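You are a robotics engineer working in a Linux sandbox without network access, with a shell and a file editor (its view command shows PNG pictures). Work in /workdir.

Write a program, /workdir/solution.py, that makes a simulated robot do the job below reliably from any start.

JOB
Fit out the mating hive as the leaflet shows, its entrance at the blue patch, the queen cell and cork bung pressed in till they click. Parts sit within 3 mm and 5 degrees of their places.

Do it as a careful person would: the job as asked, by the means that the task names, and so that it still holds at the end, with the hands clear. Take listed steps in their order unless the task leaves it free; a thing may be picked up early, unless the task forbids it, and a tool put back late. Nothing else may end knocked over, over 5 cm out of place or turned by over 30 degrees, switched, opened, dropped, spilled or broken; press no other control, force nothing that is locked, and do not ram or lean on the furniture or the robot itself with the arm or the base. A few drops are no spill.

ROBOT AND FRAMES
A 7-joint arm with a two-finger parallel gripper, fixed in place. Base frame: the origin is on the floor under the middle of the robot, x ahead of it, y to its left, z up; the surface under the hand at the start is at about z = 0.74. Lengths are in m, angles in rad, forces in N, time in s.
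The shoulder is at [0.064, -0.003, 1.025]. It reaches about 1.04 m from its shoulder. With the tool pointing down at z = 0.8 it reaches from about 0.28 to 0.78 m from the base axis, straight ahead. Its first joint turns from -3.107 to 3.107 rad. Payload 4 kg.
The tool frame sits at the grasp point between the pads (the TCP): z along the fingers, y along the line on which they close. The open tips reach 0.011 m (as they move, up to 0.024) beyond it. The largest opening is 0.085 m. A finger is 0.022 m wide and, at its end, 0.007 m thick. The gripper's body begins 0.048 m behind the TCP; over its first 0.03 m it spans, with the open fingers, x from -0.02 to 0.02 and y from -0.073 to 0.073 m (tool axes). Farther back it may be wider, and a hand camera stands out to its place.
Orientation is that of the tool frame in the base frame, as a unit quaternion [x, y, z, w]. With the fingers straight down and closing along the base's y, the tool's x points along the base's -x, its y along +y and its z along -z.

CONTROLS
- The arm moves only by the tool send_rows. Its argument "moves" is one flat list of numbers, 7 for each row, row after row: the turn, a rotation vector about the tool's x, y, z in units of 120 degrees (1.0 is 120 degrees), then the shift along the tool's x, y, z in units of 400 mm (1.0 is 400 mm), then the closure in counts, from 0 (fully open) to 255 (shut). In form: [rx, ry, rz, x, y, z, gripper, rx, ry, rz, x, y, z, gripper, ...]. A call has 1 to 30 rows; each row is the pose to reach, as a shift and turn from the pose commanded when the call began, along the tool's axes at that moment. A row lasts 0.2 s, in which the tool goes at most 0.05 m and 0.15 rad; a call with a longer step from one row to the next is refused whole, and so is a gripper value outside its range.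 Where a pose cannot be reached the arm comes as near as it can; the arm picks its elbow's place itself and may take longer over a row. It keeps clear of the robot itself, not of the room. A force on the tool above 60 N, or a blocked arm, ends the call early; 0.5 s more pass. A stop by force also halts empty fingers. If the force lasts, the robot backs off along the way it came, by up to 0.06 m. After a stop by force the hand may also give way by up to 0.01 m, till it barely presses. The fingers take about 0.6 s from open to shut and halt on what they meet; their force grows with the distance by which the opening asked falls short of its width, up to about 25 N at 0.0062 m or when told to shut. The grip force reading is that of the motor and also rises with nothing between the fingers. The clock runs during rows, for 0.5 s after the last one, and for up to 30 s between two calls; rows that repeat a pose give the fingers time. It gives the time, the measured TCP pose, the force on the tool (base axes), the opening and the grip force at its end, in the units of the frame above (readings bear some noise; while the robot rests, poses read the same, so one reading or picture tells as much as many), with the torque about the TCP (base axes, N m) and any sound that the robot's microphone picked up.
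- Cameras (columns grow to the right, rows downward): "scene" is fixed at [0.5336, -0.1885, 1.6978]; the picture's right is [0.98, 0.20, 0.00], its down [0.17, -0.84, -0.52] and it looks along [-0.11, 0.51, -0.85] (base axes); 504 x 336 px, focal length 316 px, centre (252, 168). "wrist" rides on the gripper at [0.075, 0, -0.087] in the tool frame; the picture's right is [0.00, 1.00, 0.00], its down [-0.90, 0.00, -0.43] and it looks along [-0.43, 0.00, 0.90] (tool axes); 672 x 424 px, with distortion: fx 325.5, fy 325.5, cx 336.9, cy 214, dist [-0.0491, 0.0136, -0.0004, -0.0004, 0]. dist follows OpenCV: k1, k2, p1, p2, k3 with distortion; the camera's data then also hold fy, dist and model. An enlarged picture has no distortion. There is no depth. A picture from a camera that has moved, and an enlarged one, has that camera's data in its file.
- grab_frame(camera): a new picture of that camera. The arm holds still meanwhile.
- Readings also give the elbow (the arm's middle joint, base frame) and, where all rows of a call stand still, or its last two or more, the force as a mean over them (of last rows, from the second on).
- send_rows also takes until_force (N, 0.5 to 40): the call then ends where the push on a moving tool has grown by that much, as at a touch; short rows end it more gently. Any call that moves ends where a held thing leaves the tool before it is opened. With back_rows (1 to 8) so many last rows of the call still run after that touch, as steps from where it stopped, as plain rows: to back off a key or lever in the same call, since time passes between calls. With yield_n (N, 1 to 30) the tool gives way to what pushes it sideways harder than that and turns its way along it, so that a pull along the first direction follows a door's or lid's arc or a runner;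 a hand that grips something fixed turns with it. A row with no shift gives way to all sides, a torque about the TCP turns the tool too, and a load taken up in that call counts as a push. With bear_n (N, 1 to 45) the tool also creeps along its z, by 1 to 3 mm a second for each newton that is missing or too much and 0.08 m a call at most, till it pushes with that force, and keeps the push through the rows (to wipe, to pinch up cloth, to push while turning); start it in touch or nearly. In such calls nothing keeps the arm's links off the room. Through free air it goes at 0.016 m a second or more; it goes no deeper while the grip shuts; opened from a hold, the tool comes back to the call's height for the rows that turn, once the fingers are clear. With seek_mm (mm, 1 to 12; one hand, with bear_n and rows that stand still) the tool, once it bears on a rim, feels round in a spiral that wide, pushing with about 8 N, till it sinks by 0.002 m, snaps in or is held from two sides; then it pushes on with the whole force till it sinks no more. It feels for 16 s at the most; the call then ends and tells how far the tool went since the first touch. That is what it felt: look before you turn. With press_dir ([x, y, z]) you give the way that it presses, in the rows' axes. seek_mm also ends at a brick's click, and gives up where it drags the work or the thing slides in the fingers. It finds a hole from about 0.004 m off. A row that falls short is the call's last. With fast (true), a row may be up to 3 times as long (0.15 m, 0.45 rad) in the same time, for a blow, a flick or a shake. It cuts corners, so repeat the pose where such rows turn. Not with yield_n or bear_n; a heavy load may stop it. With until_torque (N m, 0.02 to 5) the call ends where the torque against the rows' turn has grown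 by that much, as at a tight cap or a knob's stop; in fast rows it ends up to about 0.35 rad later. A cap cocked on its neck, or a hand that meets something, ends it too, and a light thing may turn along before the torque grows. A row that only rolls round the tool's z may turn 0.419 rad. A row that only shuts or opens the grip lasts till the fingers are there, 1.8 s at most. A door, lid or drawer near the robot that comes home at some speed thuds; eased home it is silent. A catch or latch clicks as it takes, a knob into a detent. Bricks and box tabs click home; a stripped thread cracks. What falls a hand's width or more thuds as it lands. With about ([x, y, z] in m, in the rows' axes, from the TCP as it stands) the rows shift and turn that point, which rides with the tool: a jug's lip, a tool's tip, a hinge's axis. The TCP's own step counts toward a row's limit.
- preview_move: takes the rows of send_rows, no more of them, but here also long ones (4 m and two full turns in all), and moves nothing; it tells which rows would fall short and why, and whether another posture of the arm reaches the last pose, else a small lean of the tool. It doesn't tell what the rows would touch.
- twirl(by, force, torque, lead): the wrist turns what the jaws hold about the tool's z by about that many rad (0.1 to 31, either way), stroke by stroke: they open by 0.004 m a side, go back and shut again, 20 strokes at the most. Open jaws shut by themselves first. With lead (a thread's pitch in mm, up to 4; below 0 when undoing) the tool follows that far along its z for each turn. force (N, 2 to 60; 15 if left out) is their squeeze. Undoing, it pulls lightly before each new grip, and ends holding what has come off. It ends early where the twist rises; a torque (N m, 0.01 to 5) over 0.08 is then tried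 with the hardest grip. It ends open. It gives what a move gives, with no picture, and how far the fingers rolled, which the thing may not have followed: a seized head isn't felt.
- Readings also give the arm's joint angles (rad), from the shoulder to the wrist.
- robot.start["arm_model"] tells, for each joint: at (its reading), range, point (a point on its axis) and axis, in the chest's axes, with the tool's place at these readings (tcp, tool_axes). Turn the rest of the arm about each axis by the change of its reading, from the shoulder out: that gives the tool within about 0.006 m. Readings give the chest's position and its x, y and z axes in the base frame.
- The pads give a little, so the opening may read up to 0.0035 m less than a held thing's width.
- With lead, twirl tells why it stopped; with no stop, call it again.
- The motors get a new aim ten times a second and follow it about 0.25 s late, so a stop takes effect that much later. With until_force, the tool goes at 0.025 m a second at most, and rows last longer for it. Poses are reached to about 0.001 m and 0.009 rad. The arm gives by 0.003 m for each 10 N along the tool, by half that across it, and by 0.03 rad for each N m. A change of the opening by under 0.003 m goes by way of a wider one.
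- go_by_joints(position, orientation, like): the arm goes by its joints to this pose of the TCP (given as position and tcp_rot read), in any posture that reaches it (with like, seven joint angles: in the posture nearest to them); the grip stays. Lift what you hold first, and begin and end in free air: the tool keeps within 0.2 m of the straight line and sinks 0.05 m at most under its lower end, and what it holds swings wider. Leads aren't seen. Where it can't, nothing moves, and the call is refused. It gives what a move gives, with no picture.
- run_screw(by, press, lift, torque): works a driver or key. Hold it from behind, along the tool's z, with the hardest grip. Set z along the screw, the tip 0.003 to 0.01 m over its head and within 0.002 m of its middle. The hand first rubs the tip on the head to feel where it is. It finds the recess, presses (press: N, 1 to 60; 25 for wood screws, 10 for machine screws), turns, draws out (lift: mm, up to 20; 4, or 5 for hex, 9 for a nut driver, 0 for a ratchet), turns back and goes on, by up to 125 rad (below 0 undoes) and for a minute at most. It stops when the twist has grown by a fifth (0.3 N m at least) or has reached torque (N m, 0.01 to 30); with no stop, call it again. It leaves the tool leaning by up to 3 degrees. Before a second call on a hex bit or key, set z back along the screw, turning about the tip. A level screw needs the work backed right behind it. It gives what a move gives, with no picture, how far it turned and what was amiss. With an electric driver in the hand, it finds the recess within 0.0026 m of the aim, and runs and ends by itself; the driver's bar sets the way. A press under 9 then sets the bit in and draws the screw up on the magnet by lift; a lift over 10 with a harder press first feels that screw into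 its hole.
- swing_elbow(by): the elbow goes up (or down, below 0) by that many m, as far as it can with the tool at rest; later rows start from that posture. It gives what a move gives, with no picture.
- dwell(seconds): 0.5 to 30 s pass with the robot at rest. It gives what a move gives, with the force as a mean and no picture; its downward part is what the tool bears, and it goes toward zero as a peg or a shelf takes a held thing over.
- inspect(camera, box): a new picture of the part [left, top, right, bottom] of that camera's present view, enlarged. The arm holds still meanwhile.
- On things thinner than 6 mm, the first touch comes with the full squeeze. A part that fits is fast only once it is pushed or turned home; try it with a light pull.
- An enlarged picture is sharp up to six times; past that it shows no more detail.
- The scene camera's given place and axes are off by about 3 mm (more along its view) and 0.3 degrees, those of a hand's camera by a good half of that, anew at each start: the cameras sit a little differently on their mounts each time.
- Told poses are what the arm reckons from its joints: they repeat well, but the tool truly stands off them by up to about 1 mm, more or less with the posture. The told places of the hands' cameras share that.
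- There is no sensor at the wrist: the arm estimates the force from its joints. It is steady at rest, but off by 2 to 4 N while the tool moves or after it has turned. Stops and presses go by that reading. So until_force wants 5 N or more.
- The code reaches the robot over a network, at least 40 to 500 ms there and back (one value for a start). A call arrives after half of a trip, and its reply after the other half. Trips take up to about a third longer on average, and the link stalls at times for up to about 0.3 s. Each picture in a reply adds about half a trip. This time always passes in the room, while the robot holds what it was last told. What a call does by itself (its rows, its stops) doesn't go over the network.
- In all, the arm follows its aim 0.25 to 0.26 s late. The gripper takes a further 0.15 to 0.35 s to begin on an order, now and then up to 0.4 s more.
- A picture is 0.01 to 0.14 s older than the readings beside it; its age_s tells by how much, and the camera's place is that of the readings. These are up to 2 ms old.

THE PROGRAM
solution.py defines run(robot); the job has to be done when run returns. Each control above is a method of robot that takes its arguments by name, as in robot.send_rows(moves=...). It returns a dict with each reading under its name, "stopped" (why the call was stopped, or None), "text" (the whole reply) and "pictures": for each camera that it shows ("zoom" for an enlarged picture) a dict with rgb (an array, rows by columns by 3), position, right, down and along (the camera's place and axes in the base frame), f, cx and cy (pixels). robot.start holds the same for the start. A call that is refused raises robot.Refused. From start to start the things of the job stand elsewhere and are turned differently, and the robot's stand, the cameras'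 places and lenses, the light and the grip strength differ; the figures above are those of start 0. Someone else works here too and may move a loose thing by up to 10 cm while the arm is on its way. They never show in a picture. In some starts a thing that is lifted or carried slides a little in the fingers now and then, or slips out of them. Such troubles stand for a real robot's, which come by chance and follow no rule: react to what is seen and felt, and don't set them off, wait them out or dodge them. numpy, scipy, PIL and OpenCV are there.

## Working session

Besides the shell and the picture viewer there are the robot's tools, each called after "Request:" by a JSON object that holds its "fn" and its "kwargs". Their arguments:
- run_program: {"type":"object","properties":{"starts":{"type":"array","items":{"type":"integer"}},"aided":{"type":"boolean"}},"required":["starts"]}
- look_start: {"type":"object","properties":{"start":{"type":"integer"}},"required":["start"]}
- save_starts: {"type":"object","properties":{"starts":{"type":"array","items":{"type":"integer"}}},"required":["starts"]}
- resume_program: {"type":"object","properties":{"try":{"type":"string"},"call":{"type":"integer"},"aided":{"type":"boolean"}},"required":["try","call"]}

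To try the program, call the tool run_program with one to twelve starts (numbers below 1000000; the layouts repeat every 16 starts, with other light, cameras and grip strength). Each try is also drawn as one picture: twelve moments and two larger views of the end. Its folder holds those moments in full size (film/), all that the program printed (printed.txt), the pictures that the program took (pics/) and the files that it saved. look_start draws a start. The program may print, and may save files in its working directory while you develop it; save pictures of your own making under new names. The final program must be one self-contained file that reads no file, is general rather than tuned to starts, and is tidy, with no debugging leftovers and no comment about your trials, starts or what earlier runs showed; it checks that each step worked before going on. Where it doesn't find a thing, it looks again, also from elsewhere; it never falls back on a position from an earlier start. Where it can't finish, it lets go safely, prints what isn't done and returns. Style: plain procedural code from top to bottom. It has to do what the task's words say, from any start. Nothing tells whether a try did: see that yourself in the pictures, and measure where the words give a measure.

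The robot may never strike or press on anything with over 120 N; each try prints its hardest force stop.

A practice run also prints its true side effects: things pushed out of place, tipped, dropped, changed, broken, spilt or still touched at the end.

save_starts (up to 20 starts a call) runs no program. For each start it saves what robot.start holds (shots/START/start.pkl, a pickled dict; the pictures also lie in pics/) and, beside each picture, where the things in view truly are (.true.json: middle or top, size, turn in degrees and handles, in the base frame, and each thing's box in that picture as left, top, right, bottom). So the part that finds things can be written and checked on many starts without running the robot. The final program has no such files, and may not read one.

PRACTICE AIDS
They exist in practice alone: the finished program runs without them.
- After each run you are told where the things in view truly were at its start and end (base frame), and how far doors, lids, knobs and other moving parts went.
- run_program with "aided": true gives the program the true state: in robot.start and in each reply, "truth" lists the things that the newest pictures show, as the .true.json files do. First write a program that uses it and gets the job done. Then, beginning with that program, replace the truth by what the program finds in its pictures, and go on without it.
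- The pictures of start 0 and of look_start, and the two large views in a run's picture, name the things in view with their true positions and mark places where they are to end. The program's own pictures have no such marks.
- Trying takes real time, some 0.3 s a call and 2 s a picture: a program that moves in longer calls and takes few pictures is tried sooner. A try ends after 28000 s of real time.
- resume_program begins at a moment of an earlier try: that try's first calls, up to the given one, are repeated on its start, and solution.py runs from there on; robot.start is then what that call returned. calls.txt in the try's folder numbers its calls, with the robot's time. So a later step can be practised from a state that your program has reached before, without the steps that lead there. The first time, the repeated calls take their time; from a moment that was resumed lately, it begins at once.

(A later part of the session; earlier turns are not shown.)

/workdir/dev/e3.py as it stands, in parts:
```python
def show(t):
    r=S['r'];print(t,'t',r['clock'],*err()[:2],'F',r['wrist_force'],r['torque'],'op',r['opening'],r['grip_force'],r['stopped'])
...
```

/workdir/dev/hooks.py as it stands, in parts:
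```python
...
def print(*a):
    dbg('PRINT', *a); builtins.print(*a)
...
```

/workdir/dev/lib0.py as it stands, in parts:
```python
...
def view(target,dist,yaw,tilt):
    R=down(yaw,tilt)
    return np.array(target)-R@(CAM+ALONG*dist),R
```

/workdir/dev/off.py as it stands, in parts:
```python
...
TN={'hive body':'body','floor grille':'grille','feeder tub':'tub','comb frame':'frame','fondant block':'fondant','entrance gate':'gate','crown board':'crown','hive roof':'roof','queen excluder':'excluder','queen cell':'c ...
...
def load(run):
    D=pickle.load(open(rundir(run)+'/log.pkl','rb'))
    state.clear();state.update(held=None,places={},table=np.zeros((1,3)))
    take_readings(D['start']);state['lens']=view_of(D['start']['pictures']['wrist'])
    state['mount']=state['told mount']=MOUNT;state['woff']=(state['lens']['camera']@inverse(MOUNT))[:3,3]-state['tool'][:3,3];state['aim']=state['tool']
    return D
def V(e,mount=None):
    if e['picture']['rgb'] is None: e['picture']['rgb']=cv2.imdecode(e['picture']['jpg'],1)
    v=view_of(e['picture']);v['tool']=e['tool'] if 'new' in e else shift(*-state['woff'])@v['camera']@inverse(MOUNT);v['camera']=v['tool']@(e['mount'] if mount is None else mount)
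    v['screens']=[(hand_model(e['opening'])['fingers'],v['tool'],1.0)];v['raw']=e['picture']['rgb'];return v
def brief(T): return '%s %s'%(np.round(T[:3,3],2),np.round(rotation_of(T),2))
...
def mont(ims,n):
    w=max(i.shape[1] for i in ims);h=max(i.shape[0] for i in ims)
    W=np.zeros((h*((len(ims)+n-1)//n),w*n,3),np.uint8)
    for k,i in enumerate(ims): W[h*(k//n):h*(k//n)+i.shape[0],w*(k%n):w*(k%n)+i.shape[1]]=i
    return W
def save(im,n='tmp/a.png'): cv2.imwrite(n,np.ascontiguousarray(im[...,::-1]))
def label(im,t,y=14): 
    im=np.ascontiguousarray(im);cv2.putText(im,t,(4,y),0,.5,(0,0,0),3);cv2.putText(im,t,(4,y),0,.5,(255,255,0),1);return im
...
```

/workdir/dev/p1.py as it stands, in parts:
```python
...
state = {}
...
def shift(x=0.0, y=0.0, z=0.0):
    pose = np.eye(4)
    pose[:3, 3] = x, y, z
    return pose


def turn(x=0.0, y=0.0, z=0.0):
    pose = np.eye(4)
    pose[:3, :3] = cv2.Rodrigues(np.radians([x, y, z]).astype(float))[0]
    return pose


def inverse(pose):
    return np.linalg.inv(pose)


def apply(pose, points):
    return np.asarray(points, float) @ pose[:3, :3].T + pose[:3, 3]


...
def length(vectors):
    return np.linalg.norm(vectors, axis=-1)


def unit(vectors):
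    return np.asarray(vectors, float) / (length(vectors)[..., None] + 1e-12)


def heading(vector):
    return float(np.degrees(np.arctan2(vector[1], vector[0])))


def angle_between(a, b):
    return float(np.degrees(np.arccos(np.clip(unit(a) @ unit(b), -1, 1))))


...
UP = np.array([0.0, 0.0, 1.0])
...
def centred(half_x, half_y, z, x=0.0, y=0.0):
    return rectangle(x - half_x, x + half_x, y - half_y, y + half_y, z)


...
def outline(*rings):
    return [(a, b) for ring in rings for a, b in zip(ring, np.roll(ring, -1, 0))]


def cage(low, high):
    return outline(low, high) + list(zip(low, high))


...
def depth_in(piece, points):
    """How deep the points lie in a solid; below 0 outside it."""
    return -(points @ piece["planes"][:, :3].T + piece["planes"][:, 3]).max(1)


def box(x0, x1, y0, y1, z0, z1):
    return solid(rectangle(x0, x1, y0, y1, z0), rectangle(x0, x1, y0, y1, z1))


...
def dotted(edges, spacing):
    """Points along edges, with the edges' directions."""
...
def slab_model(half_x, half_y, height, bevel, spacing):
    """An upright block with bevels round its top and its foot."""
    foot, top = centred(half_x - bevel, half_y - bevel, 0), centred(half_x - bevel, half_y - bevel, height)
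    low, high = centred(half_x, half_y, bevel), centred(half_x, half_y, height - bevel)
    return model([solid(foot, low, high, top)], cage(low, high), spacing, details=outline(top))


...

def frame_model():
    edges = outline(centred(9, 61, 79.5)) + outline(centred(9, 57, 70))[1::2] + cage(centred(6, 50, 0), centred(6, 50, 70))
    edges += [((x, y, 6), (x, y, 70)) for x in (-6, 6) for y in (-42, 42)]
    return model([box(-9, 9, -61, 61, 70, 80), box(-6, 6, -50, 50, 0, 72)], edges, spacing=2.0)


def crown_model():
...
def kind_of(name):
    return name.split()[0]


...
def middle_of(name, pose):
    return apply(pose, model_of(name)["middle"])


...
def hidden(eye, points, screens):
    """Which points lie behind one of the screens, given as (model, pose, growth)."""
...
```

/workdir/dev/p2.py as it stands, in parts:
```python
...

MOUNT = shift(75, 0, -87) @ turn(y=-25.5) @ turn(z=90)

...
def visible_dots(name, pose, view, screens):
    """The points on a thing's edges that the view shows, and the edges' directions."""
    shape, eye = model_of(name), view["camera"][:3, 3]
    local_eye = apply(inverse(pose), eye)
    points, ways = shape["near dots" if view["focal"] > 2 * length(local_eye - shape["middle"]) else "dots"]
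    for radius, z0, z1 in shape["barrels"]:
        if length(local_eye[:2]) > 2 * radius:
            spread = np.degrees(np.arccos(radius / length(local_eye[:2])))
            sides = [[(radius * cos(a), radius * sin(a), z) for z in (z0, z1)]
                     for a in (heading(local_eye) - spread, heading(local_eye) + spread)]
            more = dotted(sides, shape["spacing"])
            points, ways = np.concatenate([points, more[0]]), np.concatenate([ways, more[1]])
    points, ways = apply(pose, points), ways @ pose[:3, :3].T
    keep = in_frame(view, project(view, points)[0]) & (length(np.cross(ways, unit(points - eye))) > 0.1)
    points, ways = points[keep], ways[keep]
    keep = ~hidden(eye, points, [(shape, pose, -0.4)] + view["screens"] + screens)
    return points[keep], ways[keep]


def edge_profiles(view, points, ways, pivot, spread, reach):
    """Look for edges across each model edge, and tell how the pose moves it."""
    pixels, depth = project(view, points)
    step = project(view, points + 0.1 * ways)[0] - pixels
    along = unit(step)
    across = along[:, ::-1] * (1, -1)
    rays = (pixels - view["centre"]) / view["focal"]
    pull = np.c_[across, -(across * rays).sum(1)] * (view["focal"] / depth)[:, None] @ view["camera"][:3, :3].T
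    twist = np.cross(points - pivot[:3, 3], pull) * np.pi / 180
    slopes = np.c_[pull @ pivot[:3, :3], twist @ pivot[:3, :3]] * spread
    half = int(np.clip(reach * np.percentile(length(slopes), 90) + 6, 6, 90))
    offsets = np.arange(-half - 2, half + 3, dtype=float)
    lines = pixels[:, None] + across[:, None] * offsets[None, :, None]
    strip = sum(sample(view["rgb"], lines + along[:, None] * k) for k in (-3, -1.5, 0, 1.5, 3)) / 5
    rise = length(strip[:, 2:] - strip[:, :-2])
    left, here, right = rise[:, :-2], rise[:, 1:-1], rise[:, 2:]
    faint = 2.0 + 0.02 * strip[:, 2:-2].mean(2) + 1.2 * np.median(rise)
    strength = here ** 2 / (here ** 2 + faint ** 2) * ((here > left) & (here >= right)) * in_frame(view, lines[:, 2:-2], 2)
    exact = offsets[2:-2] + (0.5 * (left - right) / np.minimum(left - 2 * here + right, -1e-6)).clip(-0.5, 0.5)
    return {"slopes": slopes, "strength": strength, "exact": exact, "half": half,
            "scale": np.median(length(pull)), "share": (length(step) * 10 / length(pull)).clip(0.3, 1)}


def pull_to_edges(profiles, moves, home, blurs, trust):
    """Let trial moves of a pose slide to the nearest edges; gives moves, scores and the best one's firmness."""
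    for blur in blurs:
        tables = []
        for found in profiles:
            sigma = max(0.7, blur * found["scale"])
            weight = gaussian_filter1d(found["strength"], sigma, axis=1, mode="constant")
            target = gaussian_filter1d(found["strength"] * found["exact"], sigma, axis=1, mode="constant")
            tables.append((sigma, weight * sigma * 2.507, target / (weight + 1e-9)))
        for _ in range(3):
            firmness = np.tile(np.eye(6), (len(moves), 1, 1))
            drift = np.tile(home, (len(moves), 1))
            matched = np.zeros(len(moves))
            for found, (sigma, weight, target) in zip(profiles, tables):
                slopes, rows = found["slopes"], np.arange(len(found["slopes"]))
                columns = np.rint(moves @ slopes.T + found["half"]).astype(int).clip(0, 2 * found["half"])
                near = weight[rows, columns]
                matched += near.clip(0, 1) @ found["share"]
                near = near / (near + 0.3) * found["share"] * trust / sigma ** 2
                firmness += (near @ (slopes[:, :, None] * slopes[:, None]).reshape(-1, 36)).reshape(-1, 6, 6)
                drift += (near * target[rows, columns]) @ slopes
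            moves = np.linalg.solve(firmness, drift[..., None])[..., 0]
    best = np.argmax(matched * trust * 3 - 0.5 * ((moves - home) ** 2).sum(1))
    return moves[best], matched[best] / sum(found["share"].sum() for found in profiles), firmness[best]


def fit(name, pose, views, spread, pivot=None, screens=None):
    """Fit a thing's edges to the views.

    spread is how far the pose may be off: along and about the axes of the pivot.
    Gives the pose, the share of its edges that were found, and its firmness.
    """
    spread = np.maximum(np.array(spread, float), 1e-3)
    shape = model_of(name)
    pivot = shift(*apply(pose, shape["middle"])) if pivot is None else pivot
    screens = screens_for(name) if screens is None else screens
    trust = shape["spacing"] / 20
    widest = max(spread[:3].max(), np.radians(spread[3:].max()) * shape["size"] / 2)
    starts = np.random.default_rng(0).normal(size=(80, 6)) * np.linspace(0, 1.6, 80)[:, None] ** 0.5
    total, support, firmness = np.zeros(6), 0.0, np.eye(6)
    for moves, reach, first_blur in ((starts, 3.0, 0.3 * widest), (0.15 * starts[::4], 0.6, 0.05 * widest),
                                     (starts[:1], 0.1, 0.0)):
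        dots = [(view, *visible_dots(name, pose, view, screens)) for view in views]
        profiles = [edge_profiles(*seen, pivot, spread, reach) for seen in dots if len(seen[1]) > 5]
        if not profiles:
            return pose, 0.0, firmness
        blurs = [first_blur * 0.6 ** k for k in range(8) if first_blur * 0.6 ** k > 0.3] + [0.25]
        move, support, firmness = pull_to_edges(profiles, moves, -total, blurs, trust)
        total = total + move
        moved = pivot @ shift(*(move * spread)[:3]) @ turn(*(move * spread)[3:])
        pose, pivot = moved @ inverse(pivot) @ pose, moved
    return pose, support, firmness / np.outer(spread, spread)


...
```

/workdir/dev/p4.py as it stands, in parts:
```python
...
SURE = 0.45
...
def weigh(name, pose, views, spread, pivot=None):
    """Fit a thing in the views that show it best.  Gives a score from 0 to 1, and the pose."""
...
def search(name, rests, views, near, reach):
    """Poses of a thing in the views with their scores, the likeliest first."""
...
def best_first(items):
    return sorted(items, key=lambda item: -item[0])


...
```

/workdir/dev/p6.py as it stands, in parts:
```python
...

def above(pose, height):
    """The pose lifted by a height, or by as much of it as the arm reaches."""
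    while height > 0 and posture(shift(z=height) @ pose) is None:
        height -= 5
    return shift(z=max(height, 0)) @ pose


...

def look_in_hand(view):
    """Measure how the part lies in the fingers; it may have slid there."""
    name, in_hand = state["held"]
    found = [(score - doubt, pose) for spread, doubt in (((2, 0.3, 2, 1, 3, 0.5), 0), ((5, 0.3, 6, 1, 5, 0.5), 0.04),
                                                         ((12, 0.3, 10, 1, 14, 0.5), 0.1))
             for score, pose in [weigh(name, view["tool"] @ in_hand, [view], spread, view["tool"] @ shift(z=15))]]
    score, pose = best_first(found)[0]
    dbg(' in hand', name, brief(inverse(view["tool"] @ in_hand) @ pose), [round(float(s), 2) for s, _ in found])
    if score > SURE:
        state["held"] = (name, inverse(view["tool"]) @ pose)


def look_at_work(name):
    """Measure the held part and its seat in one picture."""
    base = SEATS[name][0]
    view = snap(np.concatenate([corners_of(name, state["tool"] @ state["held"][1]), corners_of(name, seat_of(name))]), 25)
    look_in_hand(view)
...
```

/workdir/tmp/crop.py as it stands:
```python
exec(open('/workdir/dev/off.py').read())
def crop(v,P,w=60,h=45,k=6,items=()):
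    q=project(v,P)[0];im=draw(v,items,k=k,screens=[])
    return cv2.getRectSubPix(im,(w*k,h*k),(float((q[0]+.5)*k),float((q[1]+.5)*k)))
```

View /workdir/tmp/a.png

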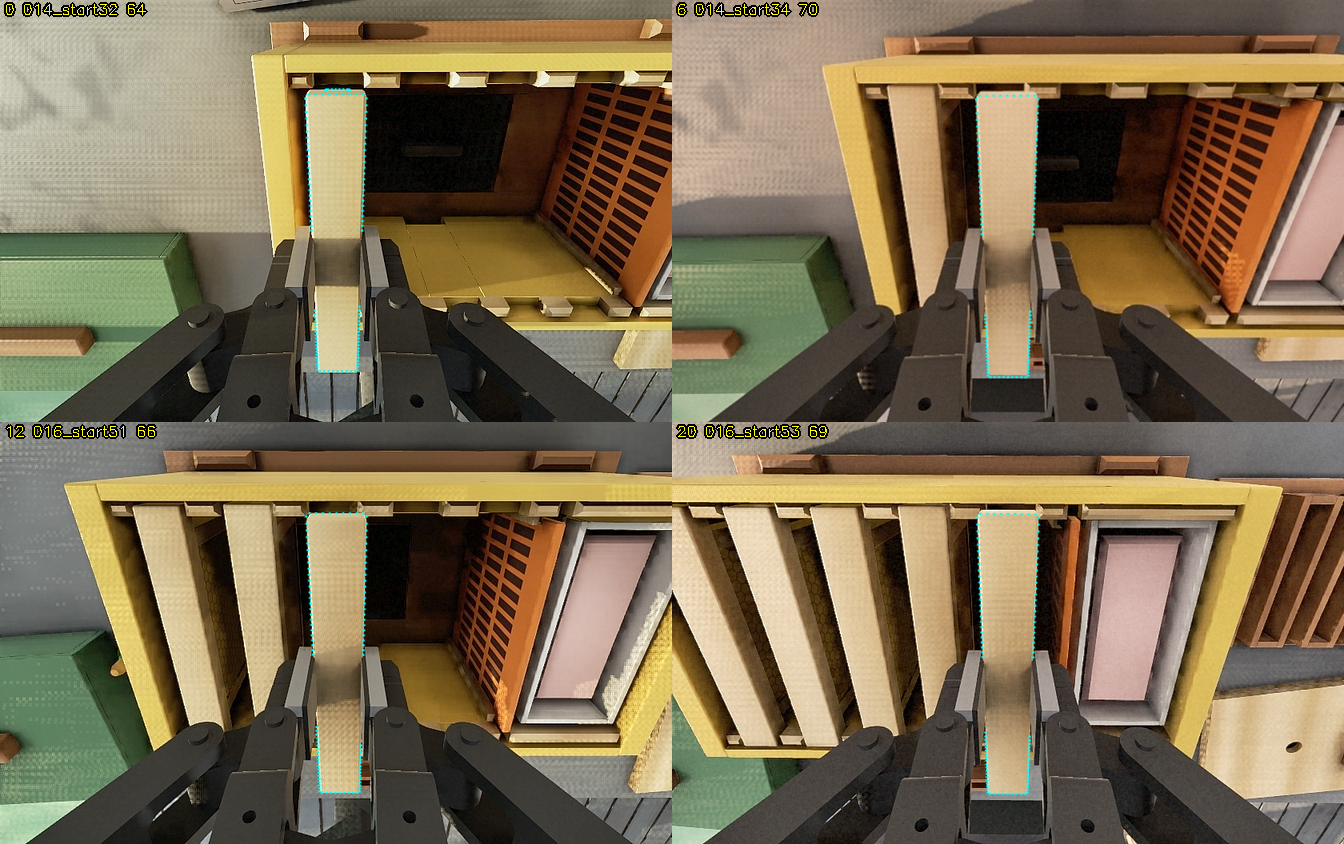

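```bash
cd /workdir; export OMP_NUM_THREADS=1 OPENBLAS_NUM_THREADS=1; cat > tmp/v2.py <<'E'
exec(open('/workdir/tmp/crop.py').read())
load('016_start49');E=pickle.load(open('tmp/ih.pkl','rb'))
S=[e for e in E if e['by']=='look_at_work' and e['fits'] and 'frame' in e['fits'][0]['name']]
ims=[]
for k in (0,6,12,20):
    e=S[k];v=V(e);P=e['tool']@e['held'][1]
    s=np.sign(P[:3,1]@e['tool'][:3,0])
    ims.append(crop(v,apply(P,(0,61*s,78)),w=80,h=50,k=4))
S=[e for e in E if e['by']=='take' and e['fits'] and 'frame 1' in e['fits'][0]['name']]
for k in (0,1,2,3):
    e=S[k];v=V(e);P=e['places']['frame 3']
    for s in (1,-1): ims.append(crop(v,apply(P,(0,55*s,74)),w=80,h=50,k=4))
save(mont(ims,4))
E
python3 tmp/v2.py
```

```text
(no output)
```

View /workdir/tmp/a.png

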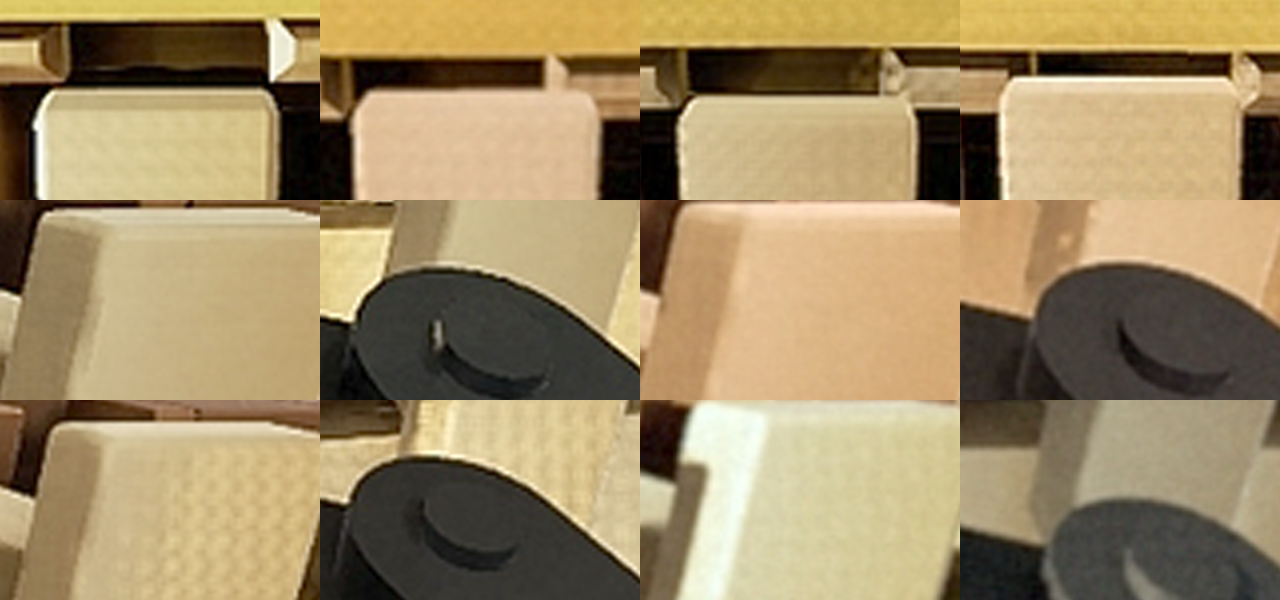

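```bash
cd /workdir; export OMP_NUM_THREADS=1 OPENBLAS_NUM_THREADS=1; mkdir -p bak/c016; cp dev/p[0-9].py bak/c016/; cat > tmp/bench.py <<'E'
"""bench.py hand|hover REGEX: error of fits from perturbed starts"""
exec(open('/workdir/dev/off.py').read())
import re,collections
def dbg(*a): pass
load('016_start49');E=pickle.load(open(os.environ.get('IH','tmp/ih.pkl'),'rb'))
for x in sys.argv[3:]: exec(x)
rng=np.random.default_rng(1);R=collections.defaultdict(list);t0=time.time()
for e in E:
    if not e['fits'] or e['by']!={'hand':'look_at_work','hover':'take'}[sys.argv[1]]: continue
    n=e['fits'][0]['name']
    if not re.search(sys.argv[2],n) or e['run']=='016_start55' and n!='grille': continue
    P=e['fits'][0]['start'];ts=[t for t in e['truth'] or [] if TN.get(t['name'])==kind_of(n)]
    if not ts: continue
    t=min(ts,key=lambda t:length(np.array(t['centre'])*1000-middle_of(n,P)));c=np.array(t['centre'])*1000
    if length(c-middle_of(n,P))>15: continue
    v=V(e);state['places']=dict(e['places']);state['tool']=e['tool']
    base=shift(z=(c-middle_of(n,P))[2]+.4)@P if abs((c-middle_of(n,P))[2]+.4)>1.5 and n!='body' else P
    for k in range(4):
        if sys.argv[1]=='hand':
            state['held']=(n,inverse(e['tool'])@shift(z=(0,2.5,5.5,9)[k])@base)
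            s=look_in_hand(v);Q=e['tool']@state['held'][1];ax=e['tool'][:3,:3]
        else:
            Q=shift(*rng.normal(size=2)*1.5*(k>0))@P@turn(z=rng.normal()*1.5*(k>0))
            s,Q=weigh(n,Q,[v],(3,3,1,2 if n=='excluder' else .6,2 if n=='excluder' else .6,3));ax=e['tool'][:3,:3]
        d=(middle_of(n,Q)-c)@ax;R[kind_of(n)].append([*d,s or 0,angle_between(Q[:3,2],UP)-t['tilt']])
        if length(d)>2.2 and os.environ.get('V'): print('  ',e['run'],e['i'],n,k,d.round(1),s)
for n,r in R.items():
    r=np.array(r);print('%-9s n%3d mean'%(n,len(r)),r[:,:3].mean(0),'sd',r[:,:3].std(0),'max %.1f'%length(r[:,:3]).max(),'>2.2: %d'%(length(r[:,:3])>2.2).sum(),'score min %.2f med %.2f'%(r[:,3].min(),np.median(r[:,3])),'tilt max %.1f'%abs(r[:,4]).max())
print('%.0f s'%(time.time()-t0))
E
(python3 tmp/bench.py hand . > tmp/o1.txt &  python3 tmp/bench.py hover . > tmp/o2.txt; wait); cat tmp/o1.txt tmp/o2.txt
```

```text
grille    n 84 mean [-0.52  0.26 -0.56] sd [0.57 0.4  0.47] max 1.9 >2.2: 0 score min 0.00 med 0.00 tilt max 0.8
body      n 36 mean [-0.21 -0.13 -0.57] sd [0.89 0.53 1.59] max 10.0 >2.2: 4 score min 0.00 med 0.00 tilt max 0.9
gate      n 80 mean [ 0.6  -0.02 -2.56] sd [1.06 0.45 2.56] max 10.5 >2.2: 24 score min 0.00 med 0.00 tilt max 2.0
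excluder  n 52 mean [ 2.98 -0.02 -4.18] sd [2.82 0.27 2.93] max 11.4 >2.2: 44 score min 0.00 med 0.00 tilt max 5.0
tub       n 28 mean [-0.03  0.09 -0.51] sd [0.25 0.49 0.4 ] max 1.4 >2.2: 0 score min 0.00 med 0.00 tilt max 0.5
fondant   n 28 mean [ 0.05 -0.05 -0.48] sd [0.42 0.44 1.1 ] max 5.9 >2.2: 1 score min 0.00 med 0.00 tilt max 1.4
frame     n124 mean [ 1.41 -0.14 -1.72] sd [0.85 0.55 0.67] max 4.9 >2.2: 79 score min 0.00 med 0.00 tilt max 2.0
crown     n 24 mean [ 0.44  0.11 -0.28] sd [0.27 0.5  0.17] max 1.2 >2.2: 0 score min 0.00 med 0.00 tilt max 0.5
cell      n 24 mean [ 0.45  0.15 -0.92] sd [0.54 0.43 0.52] max 2.1 >2.2: 0 score min 0.00 med 0.00 tilt max 0.5
bung      n 24 mean [ 0.4   0.06 -1.17] sd [0.46 0.51 0.46] max 2.2 >2.2: 1 score min 0.00 med 0.00 tilt max 2.3
roof      n 20 mean [ 0.4   0.12 -1.56] sd [0.62 0.36 4.05] max 9.4 >2.2: 5 score min 0.00 med 0.00 tilt max 0.3
65 s
grille    n 48 mean [-0.64  0.05 -0.4 ] sd [0.36 0.33 0.29] max 1.3 >2.2: 0 score min 0.63 med 0.75 tilt max 0.5
body      n 84 mean [ 0.22 -0.04 -0.07] sd [0.57 0.67 0.25] max 1.7 >2.2: 0 score min 0.54 med 0.68 tilt max 0.6
gate      n 36 mean [ 0.2  -0.09 -0.32] sd [0.35 0.32 0.17] max 0.9 >2.2: 0 score min 0.77 med 0.83 tilt max 0.2
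excluder  n 36 mean [-0.09 -0.17 -0.09] sd [0.71 0.57 0.34] max 2.3 >2.2: 1 score min 0.35 med 0.56 tilt max 1.3
fondant   n 32 mean [ 0.05  0.16 -0.07] sd [0.41 0.62 0.16] max 2.9 >2.2: 1 score min 0.50 med 0.70 tilt max 0.6
frame     n124 mean [ 0.52 -0.01 -0.71] sd [0.93 0.4  0.32] max 6.7 >2.2: 6 score min 0.68 med 0.89 tilt max 0.6
crown     n 24 mean [ 0.44  0.06 -0.24] sd [0.35 0.19 0.12] max 0.9 >2.2: 0 score min 0.84 med 0.86 tilt max 0.3
cell      n 40 mean [ 0.15  0.03 -0.39] sd [0.31 0.44 0.3 ] max 1.4 >2.2: 0 score min 0.77 med 0.82 tilt max 0.1
bung      n 28 mean [-0.54  0.23 -0.57] sd [0.5  0.68 0.18] max 1.8 >2.2: 0 score min 0.75 med 0.84 tilt max 0.1
roof      n 24 mean [1.09 0.04 0.05] sd [0.34 0.22 0.12] max 1.9 >2.2: 0 score min 0.82 med 0.84 tilt max 0.5
tub       n 24 mean [-0.13  0.05 -0.11] sd [0.45 0.36 0.28] max 1.0 >2.2: 0 score min 0.67 med 0.78 tilt max 0.4
21 s
```

```bash
cd /workdir; export OMP_NUM_THREADS=1 OPENBLAS_NUM_THREADS=1; cat > tmp/ed.py <<'E'
def sub(f,a,b,n=1):
    f='/workdir/dev/%s.py'%f;s=open(f).read()
    assert s.count(a)==n,(f,s.count(a),a)
    open(f,'w').write(s.replace(a,b))
def func(f,name,new):
    import re
    f='/workdir/dev/%s.py'%f;s=open(f).read()
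    m=re.search(r'^def %s\(.*?\n\n\n'%name,s,re.S|re.M);assert m,name
    open(f,'w').write(s[:m.start()]+(new.strip('\n')+'\n\n\n' if new.strip() else '')+s[m.end():])
E
cat > tmp/e.py <<'E'
exec(open('/workdir/tmp/ed.py').read())
func('p1','model','''
def model(solids, edges=(), spacing=2.5, barrels=(), details=(), plain=False):
    """Barrels (radius, z0, z1) are round sides, whose outline depends on the eye.  Details show only from near.
    A plain thing has one colour all over, so the edges within its silhouette are faint."""
    corners = np.concatenate([piece["corners"] for piece in solids])
    low, high = corners.min(0), corners.max(0)
    filling = np.random.default_rng(0).uniform(low, high, (1500, 3))
    inside = np.any([depth_in(piece, filling) > 0 for piece in solids], 0)
    return {"solids": solids, "dots": dotted(edges, spacing), "near dots": dotted([*edges, *details], spacing),
            "spacing": spacing, "barrels": barrels, "plain": plain, "corners": corners, "low": low, "high": high,
            "middle": (low + high) / 2, "size": length(high - low), "filling": filling[inside][:200]}
''')
sub('p1','cage(low, high), spacing, details=outline(top))','cage(low, high), spacing, details=outline(top), plain=True)')
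func('p1','frame_model','''
def frame_model():
    edges = cage(centred(9, 61, 70.6), centred(9, 61, 79.4)) + cage(centred(6, 50, 0), centred(6, 50, 70))
    edges += [((x, y, 6), (x, y, 70)) for x in (-6, 6) for y in (-42, 42)]
    return model([box(-9, 9, -61, 61, 70.4, 79.6), box(-6, 6, -50, 50, 0, 80)], edges, spacing=2.0, plain=True)
''')
sub('p2','''    keep = ~hidden(eye, points, [(shape, pose, -0.4)] + view["screens"] + screens)
    return points[keep], ways[keep]
''','''    keep = ~hidden(eye, points, [(shape, pose, -0.4)] + view["screens"] + screens)
    points, ways, weights = points[keep], ways[keep], np.ones(keep.sum())
    if shape["plain"]:
        aside = ASIDE * unit(np.cross(ways, points - eye))
        beyond = eye + 4 * (np.r_[points + aside, points - aside] - eye)
        weights[hidden(eye, beyond, [(shape, pose, 0.0)]).reshape(2, -1).all(0)] = FAINT
    return points, ways, weights
''')
sub('p2','''"""The points on a thing's edges that the view shows, and the edges' directions."""''','''"""The points on a thing's edges that the view shows, the edges' directions, and how clearly they should show."""''')
sub('p2','def edge_profiles(view, points, ways, pivot, spread, reach):','def edge_profiles(view, points, ways, weights, pivot, spread, reach):')
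sub('p2','"share": (length(step) * 10 / length(pull)).clip(0.3, 1)}','"share": weights * (length(step) * 10 / length(pull)).clip(0.3, 1)}')
sub('p2','''def pull_to_edges(''','''def balance(profiles):
    """Give more weight to the few edges that alone tell of some move, such as the ends of a thin part."""
    slopes = np.concatenate([found["slopes"] / found["scale"] for found in profiles])
    shares = np.concatenate([found["share"] for found in profiles])
    doubt = np.linalg.inv(slopes.T * shares @ slopes + REG * np.eye(6))
    usual = np.average((slopes @ doubt * slopes).sum(1), weights=shares)
    for found in profiles:
        slopes = found["slopes"] / found["scale"]
        found["share"] *= ((slopes @ doubt * slopes).sum(1) / usual).clip(LOW, HIGH)


def pull_to_edges(''')
sub('p2','''            return pose, 0.0, firmness
''','''            return pose, 0.0, firmness
        if shape["plain"]:
            balance(profiles)
''')
sub('p2','MOUNT = shift(75','ASIDE, FAINT, REG, LOW, HIGH = 0.5, 0.35, 5, 0.3, 12\nMOUNT = shift(75')
func('p6','look_in_hand','''
def look_in_hand(view):
    """Measure how the part lies in the fingers; it may have slid down or swung there."""
    name, in_hand = state["held"]
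    pose, tool = view["tool"] @ in_hand, view["tool"]
    pivot = shift(*apply(tool, (0, 0, 15))) @ turn(z=heading(tool[:3, 1]) - 90)
    trials = [(slide, (SX, 0.3, 1.5, 1, SR, 0.5), 0.03 * (slide > 0) + 0.002 * slide) for slide in (0, 3, 6, 9, 13)]
    trials += [(3, (3, 0.3, 4, 1, 5, 0.5), 0.1), (5, (10, 0.3, 10, 1, 14, 0.5), 0.16)]
    found = [(score - doubt, seen) for slide, spread, doubt in trials
             for score, seen in [weigh(name, shift(z=-slide) @ pose, [view], spread, pivot)]]
    score, seen = best_first(found)[0]
    dbg(' in hand', name, brief(inverse(pose) @ seen), [round(float(s), 2) for s, _ in found])
    if score > 0.8 * SURE:
        state["held"] = (name, inverse(tool) @ seen)
    return score
''')
sub('p6','def above(','SX, SR = 0.8, 1.2\n\n\ndef above(')
E
python3 tmp/e.py; (python3 tmp/bench.py hand . > tmp/o1.txt &  python3 tmp/bench.py hover . > tmp/o2.txt; wait); cat tmp/o1.txt tmp/o2.txt
```

```text
grille    n 84 mean [-0.52  0.27 -0.57] sd [0.55 0.4  0.45] max 2.1 >2.2: 0 score min 0.65 med 0.76 tilt max 0.8
body      n 36 mean [-0.18 -0.12 -0.58] sd [0.98 0.5  1.77] max 11.3 >2.2: 3 score min 0.43 med 0.66 tilt max 8.7
gate      n 80 mean [ 0.54 -0.02 -2.31] sd [1.05 0.45 2.56] max 10.5 >2.2: 22 score min 0.18 med 0.73 tilt max 1.8
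excluder  n 52 mean [ 2.19  0.02 -2.3 ] sd [2.49 0.35 2.38] max 11.3 >2.2: 28 score min 0.60 med 0.70 tilt max 4.9
tub       n 28 mean [-0.03  0.09 -0.52] sd [0.26 0.49 0.41] max 1.5 >2.2: 0 score min 0.55 med 0.73 tilt max 0.5
fondant   n 28 mean [ 0.12 -0.03 -0.51] sd [0.41 0.44 0.37] max 1.3 >2.2: 0 score min 0.60 med 0.65 tilt max 0.4
frame     n124 mean [ 0.38 -0.14 -1.38] sd [0.65 0.55 0.73] max 3.9 >2.2: 22 score min 0.74 med 0.83 tilt max 1.7
crown     n 24 mean [ 0.45  0.11 -0.29] sd [0.27 0.5  0.17] max 1.2 >2.2: 0 score min 0.71 med 0.80 tilt max 0.5
cell      n 24 mean [ 0.17  0.15 -0.58] sd [0.6  0.42 0.63] max 2.7 >2.2: 1 score min 0.73 med 0.79 tilt max 0.5
bung      n 24 mean [ 0.2   0.06 -0.93] sd [0.45 0.5  0.51] max 2.4 >2.2: 1 score min 0.67 med 0.83 tilt max 2.4
roof      n 20 mean [0.83 0.14 0.67] sd [0.78 0.37 0.14] max 2.2 >2.2: 1 score min 0.66 med 0.82 tilt max 0.3
120 s
grille    n 48 mean [-0.64  0.05 -0.4 ] sd [0.36 0.33 0.29] max 1.3 >2.2: 0 score min 0.63 med 0.75 tilt max 0.5
body      n 84 mean [ 0.22 -0.04 -0.07] sd [0.57 0.67 0.25] max 1.7 >2.2: 0 score min 0.54 med 0.68 tilt max 0.6
gate      n 36 mean [ 0.22 -0.09 -0.35] sd [0.36 0.32 0.16] max 0.9 >2.2: 0 score min 0.81 med 0.88 tilt max 0.2
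excluder  n 36 mean [ 0.04 -0.13 -0.09] sd [1.27 0.57 0.46] max 4.8 >2.2: 3 score min 0.47 med 0.69 tilt max 2.1
fondant   n 32 mean [ 0.13  0.16 -0.21] sd [0.42 0.62 0.16] max 2.9 >2.2: 1 score min 0.51 med 0.77 tilt max 0.6
frame     n124 mean [ 0.16 -0.   -0.51] sd [0.93 0.4  0.36] max 8.2 >2.2: 1 score min 0.66 med 0.82 tilt max 0.6
crown     n 24 mean [ 0.44  0.06 -0.24] sd [0.35 0.19 0.12] max 0.9 >2.2: 0 score min 0.84 med 0.86 tilt max 0.3
cell      n 40 mean [ 0.15  0.03 -0.39] sd [0.31 0.44 0.3 ] max 1.4 >2.2: 0 score min 0.77 med 0.82 tilt max 0.1
bung      n 28 mean [-0.54  0.23 -0.57] sd [0.5  0.68 0.18] max 1.8 >2.2: 0 score min 0.75 med 0.84 tilt max 0.1
roof      n 24 mean [1.09 0.04 0.05] sd [0.34 0.22 0.12] max 1.9 >2.2: 0 score min 0.82 med 0.84 tilt max 0.5
tub       n 24 mean [-0.13  0.05 -0.11] sd [0.45 0.36 0.28] max 1.0 >2.2: 0 score min 0.67 med 0.78 tilt max 0.4
24 s
```

```bash
cd /workdir; export OMP_NUM_THREADS=1 OPENBLAS_NUM_THREADS=1; (V=1 python3 tmp/bench.py hand 'gate|excl' > tmp/o1.txt &  V=1 python3 tmp/bench.py hand 'frame|body' > tmp/o2.txt; wait); cat tmp/o1.txt tmp/o2.txt | cut -c1-110; cat > tmp/v2.py <<'E'
exec(open('/workdir/tmp/crop.py').read())
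load('016_start49');E=pickle.load(open('tmp/ih.pkl','rb'))
S=[e for e in E if e['by']=='look_at_work' and e['fits'] and 'excl' in e['fits'][0]['name']]
ims=[]
for k in (0,1,2,8,9,10,11,13):
    e=S[k];v=V(e);P=e['tool']@e['held'][1]
    c=[np.array(t['centre'])*1000 for t in e['truth'] if TN.get(t['name'])=='excluder'][0]
    P=shift(z=(c-middle_of('excluder',P))[2]+.4)@P
    s=np.sign(P[:3,1]@e['tool'][:3,0])
    for u in (1,-1): ims.append(label(crop(v,apply(P,(0,54*s*u,96)),w=60,h=50,k=5,items=[('excluder',P)]),e['run']))
save(mont(ims,4))
E
python3 tmp/v2.py
```

```text
   014_start32 47 gate 1 [ 1.6 -0.3 -3.6] 0.28327580007826425
   014_start32 47 gate 2 [ 2.4 -0.3 -6.4] 0.2663368688764453
   014_start32 47 gate 3 [ 3.3 -0.3 -9.8] 0.2623750800414461
   014_start34 50 gate 1 [ 0.8 -0.4 -2.1] 0.7356902353156994
   014_start34 50 gate 2 [ 1.1 -0.4 -2.5] 0.7343911087743968
   016_start49 33 gate 1 [ 1.6 -0.7 -3.7] 0.2887866177391397
   016_start49 33 gate 2 [ 2.4 -0.6 -6.5] 0.2612836717191971
   016_start49 33 gate 3 [ 3.4 -0.6 -9.9] 0.25328181544112227
   016_start49 38 excluder 1 [ 1.1  0.3 -3.4] 0.7734209390989009
   016_start49 38 excluder 2 [ 1.3  0.3 -3.6] 0.7687548743597682
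   016_start49 40 excluder 0 [ 1.4  0.1 -2. ] 0.7227223994403547
   016_start49 40 excluder 1 [ 4.   0.  -4.2] 0.7123669972708473
   016_start49 40 excluder 2 [ 4.1  0.1 -4.4] 0.7431020891111286
   016_start49 40 excluder 3 [ 4.1  0.1 -4.4] 0.7100066225287994
   016_start49 42 excluder 0 [6.3 1.  1.5] 0.6023177077665931
   016_start49 42 excluder 1 [ 4.3  1.  -4. ] 0.6819026596558234
   016_start49 42 excluder 2 [ 4.3  1.  -4. ] 0.6459026596558108
   016_start49 42 excluder 3 [ 7.2  0.5 -6.5] 0.6666253148140681
   016_start49 44 excluder 0 [ 6.1 -0.1 -0.9] 0.6241261631170935
   016_start49 44 excluder 1 [ 4.2  0.  -4.5] 0.6940035397096205
   016_start49 44 excluder 2 [ 6.4 -0.  -6.5] 0.6963911372314385
   016_start49 44 excluder 3 [ 6.6 -0.  -6.7] 0.7328568472522795
   016_start49 46 excluder 0 [ 1.9 -0.3  1.4] 0.6186222570138127
   016_start49 46 excluder 1 [ 4.3 -0.2 -4.4] 0.6721923872056906
   016_start49 46 excluder 2 [ 2.6 -0.3 -3.2] 0.7234751994344194
   016_start49 46 excluder 3 [ 5.  -0.2 -4.8] 0.6564394468405493
   016_start49 48 excluder 0 [ 4.  -0.5  1.5] 0.6083519203684745
   016_start49 48 excluder 1 [ 5.8 -0.5 -5.2] 0.6986485887311692
   016_start49 48 excluder 2 [ 4.1 -0.6 -4.1] 0.677790948566354
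   016_start49 48 excluder 3 [ 8.4 -0.5 -7.6] 0.6567156332304966
   016_start51 39 gate 1 [ 0.5  0.8 -2.8] 0.2069956367514445
   016_start51 39 gate 2 [ 1.3  0.8 -5.7] 0.188522491234072
   016_start51 39 gate 3 [ 2.3  0.8 -9.1] 0.1845634771838665
   016_start51 44 excluder 1 [ 3.8  0.3 -2.9] 0.695184808437471
   016_start51 44 excluder 2 [ 4.1  0.3 -3.1] 0.6936010236946648
   016_start51 44 excluder 3 [ 3.4  0.3 -2.8] 0.6761791164521788
   016_start52 31 gate 1 [ 1.4 -0.4 -1.7] 0.7440351405246589
   016_start52 31 gate 2 [ 1.4 -0.4 -1.7] 0.7080351405246589
   016_start52 32 gate 1 [ 1.2 -0.6 -3.5] 0.21629482660833912
   016_start52 32 gate 2 [ 2.1 -0.6 -6.3] 0.1806828962081495
   016_start52 32 gate 3 [ 3.  -0.6 -9.7] 0.2576090384108706
   016_start52 37 excluder 1 [ 1.4 -0.3 -5.7] 0.6312656385993716
   016_start52 37 excluder 2 [ 1.4 -0.2 -5.9] 0.6444808140782727
   016_start52 37 excluder 3 [ 1.5 -0.2 -5.9] 0.6105127942468971
   016_start54 32 gate 1 [ 0.8  0.6 -3.1] 0.26034639572052043
   016_start54 32 gate 2 [ 1.6  0.5 -6. ] 0.2785456697038966
   016_start54 32 gate 3 [ 2.6  0.5 -9.3] 0.23848525001570728
   016_start63 33 gate 1 [ 1.1  0.7 -3.3] 0.2616914718553362
   016_start63 33 gate 2 [ 1.9  0.7 -6.2] 0.23836115709401556
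   016_start63 33 gate 3 [ 2.9  0.7 -9.5] 0.2330624466498713
gate      n 80 mean [ 0.54 -0.02 -2.31] sd [1.05 0.45 2.56] max 10.5 >2.2: 22 score min 0.18 med 0.73 tilt max
excluder  n 52 mean [ 2.19  0.02 -2.3 ] sd [2.49 0.35 2.38] max 11.3 >2.2: 28 score min 0.60 med 0.70 tilt max
28 s
   014_start32 42 body 0 [  3.8   0.  -10.6] 0.4274257009805718
   014_start32 80 frame 5 1 [ 1.2 -0.6 -1.9] 0.8098552348052486
   014_start32 80 frame 5 2 [ 1.3 -0.6 -2.1] 0.7845017042845622
   014_start32 80 frame 5 3 [ 1.2 -0.7 -1.9] 0.7750975316078098
   014_start34 66 frame 1 1 [-0.3  0.2 -2.4] 0.8649392759120801
   014_start34 66 frame 1 2 [-0.3  0.2 -2.4] 0.82893927591208
   014_start34 66 frame 1 3 [-0.2  0.2 -2.5] 0.8195760499230417
   014_start34 74 frame 3 1 [ 1.4  0.1 -2.5] 0.8645179234192525
   014_start34 74 frame 3 2 [ 1.4  0.1 -2.5] 0.8285179234192596
   016_start51 61 frame 2 1 [ 1.4  0.3 -1.9] 0.775036708598239
   016_start51 66 frame 3 0 [-1.1  0.8 -2.6] 0.8445527297219402
   016_start51 76 frame 5 1 [-0.4  0.8 -3.2] 0.856017915752857
   016_start51 76 frame 5 3 [ 0.4  0.8 -2.1] 0.8363056897032521
   016_start52 49 frame 1 1 [ 0.8 -1.2 -2.2] 0.8176613801825598
   016_start52 49 frame 1 2 [ 0.8 -1.2 -2.2] 0.781661380182545
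   016_start53 31 body 0 [-1.9 -1.2  0.6] 0.6941763665723156
   016_start53 31 body 3 [-1.9 -1.2  0.6] 0.6461763665723156
   016_start53 56 frame 2 1 [ 0.8 -0.2 -2.9] 0.8496755807242139
   016_start54 61 frame 3 1 [ 1.7 -0.7 -2.4] 0.8310956936881283
   016_start54 70 frame 5 1 [ 0.  -0.2 -2.6] 0.8345165000329421
   016_start63 60 frame 3 1 [ 0.7 -0.1 -2.5] 0.8254174140198371
   016_start63 72 frame 5 0 [-1.8  0.1 -2.4] 0.7769165340885287
   016_start63 72 frame 5 1 [-0.8  0.1 -3. ] 0.7730018490623088
   016_start63 72 frame 5 2 [-0.1  0.1 -3.9] 0.7742520127485213
   016_start63 72 frame 5 3 [-0.5  0.1 -3.4] 0.7916477354902997
body      n 36 mean [-0.18 -0.12 -0.58] sd [0.98 0.5  1.77] max 11.3 >2.2: 3 score min 0.43 med 0.66 tilt max 
frame     n124 mean [ 0.38 -0.14 -1.38] sd [0.65 0.55 0.73] max 3.9 >2.2: 22 score min 0.74 med 0.83 tilt max 
44 s
```

View /workdir/tmp/a.png

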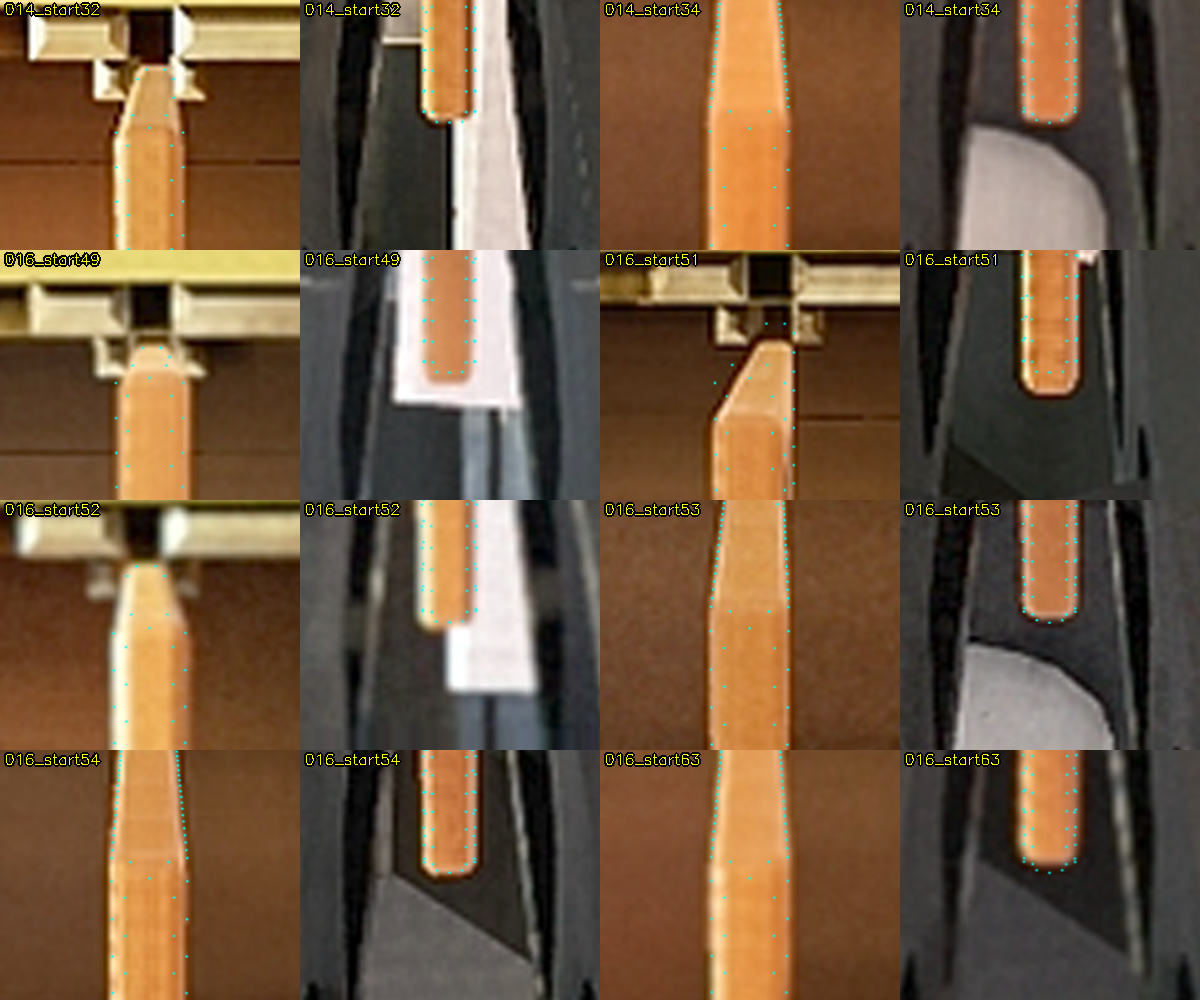

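```bash
cd /workdir; export OMP_NUM_THREADS=1 OPENBLAS_NUM_THREADS=1; cat > tmp/d1.py <<'E'
exec(open('/workdir/tmp/crop.py').read())
dbg=print
load('016_start49');E=pickle.load(open('tmp/ih.pkl','rb'))
ims=[]
for run,i,up in (('016_start49',38,2.5),('016_start52',37,2.5),('016_start51',44,2.5)):
    e=[e for e in E if e['run']==run and e['i']==i][0];n=e['held'][0]
    v=V(e);P=e['tool']@e['held'][1];state['places']=e['places']
    c=[np.array(t['centre'])*1000 for t in e['truth'] if TN.get(t['name'])=='excluder'][0]
    print('true-believed',((c-middle_of(n,P))@e['tool'][:3,:3]).round(1))
    P=shift(z=(c-middle_of(n,P))[2]+.4)@P
    state['held']=(n,inverse(e['tool'])@shift(z=up)@P);look_in_hand(v);Q=e['tool']@state['held'][1]
    d=visible_dots(n,Q,v,[]);pivot=shift(*apply(e['tool'],(0,0,15)))@turn(z=heading(e['tool'][:3,1])-90)
    pr=edge_profiles(v,*d,pivot,np.array((.8,.3,1.5,1,1.2,.5)),3);s0=pr['share'].copy();balance([pr])
    o=np.argsort(-pr['share'])[:10];print(len(s0),pr['share'].sum());print(np.c_[apply(inverse(Q),d[0][o]),s0[o],pr['share'][o]])
    s=np.sign(P[:3,1]@e['tool'][:3,0])
    for u in (1,-1): ims.append(label(crop(v,apply(P,(0,54*s*u,96)),w=60,h=60,k=5,items=[(n,Q)]),e['run']))
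save(mont(ims,4))
E
python3 tmp/d1.py
```

```text
true-believed [-1.4 -0.3  6.4]
 in hand excluder [0.01 0.1  0.61] [-0.07  0.03 -0.18] [0.77, 0.75, 0.49, 0.5, 0.5, 0.73, 0.67]
152 98.7727504943785
[[  1.    54.5    0.7    0.96   6.74]
 [ -1.    54.5    0.7    0.96   6.74]
 [  0.   -53.8   96.     0.86   6.7 ]
 [  1.   -54.5   95.3    0.86   6.68]
 [ -1.   -54.5   95.3    0.86   6.67]
 [  0.    53.8   96.     0.34   2.22]
 [  1.    54.5   95.3    0.34   2.17]
 [ -1.    54.5   95.3    0.34   2.17]
 [  2.    53.49  95.3    1.     1.02]
 [ -2.    53.49  95.3    1.     1.02]]
true-believed [-0.7  0.2  0.9]
 in hand excluder [ 0.2   0.24 -1.81] [ 0.   -0.16 -0.09] [0.62, 0.58, 0.4, 0.38, 0.38, 0.59, 0.54]
163 104.98174203859641
[[ -0.   -53.8   96.     0.85   6.44]
 [  1.   -54.5   95.3    0.85   6.41]
 [ -1.   -54.5   95.3    0.85   6.41]
 [  1.    54.5    0.7    0.96   6.07]
 [ -1.    54.5    0.7    0.96   6.07]
 [  2.    53.49   0.7    1.     4.73]
 [ -2.    53.49   0.7    1.     4.73]
 [ -0.    53.8   96.     0.34   2.3 ]
 [  1.    54.5   95.3    0.34   2.23]
 [ -1.    54.5   95.3    0.34   2.23]]
true-believed [-2.  -0.3 -1.4]
 in hand excluder [-0.17  1.64  0.51] [ 0.59  0.19 -0.07] [0.7, 0.68, 0.6, 0.55, 0.61, 0.69, 0.57]
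206 141.57509158518167
[[  0.   -53.8   96.     0.86   7.06]
 [ -1.   -54.5   95.3    0.86   7.03]
 [  1.   -54.5   95.3    0.86   7.02]
 [ -1.    54.5    0.7    0.96   6.92]
 [  1.    54.5    0.7    0.96   6.91]
 [ -0.    53.8   96.     0.34   3.05]
 [  1.    54.5   95.3    0.34   2.96]
 [ -1.    54.5   95.3    0.34   2.96]
 [  2.    53.49   0.7    1.     1.23]
 [  2.    51.47   0.7    1.     1.21]]
```

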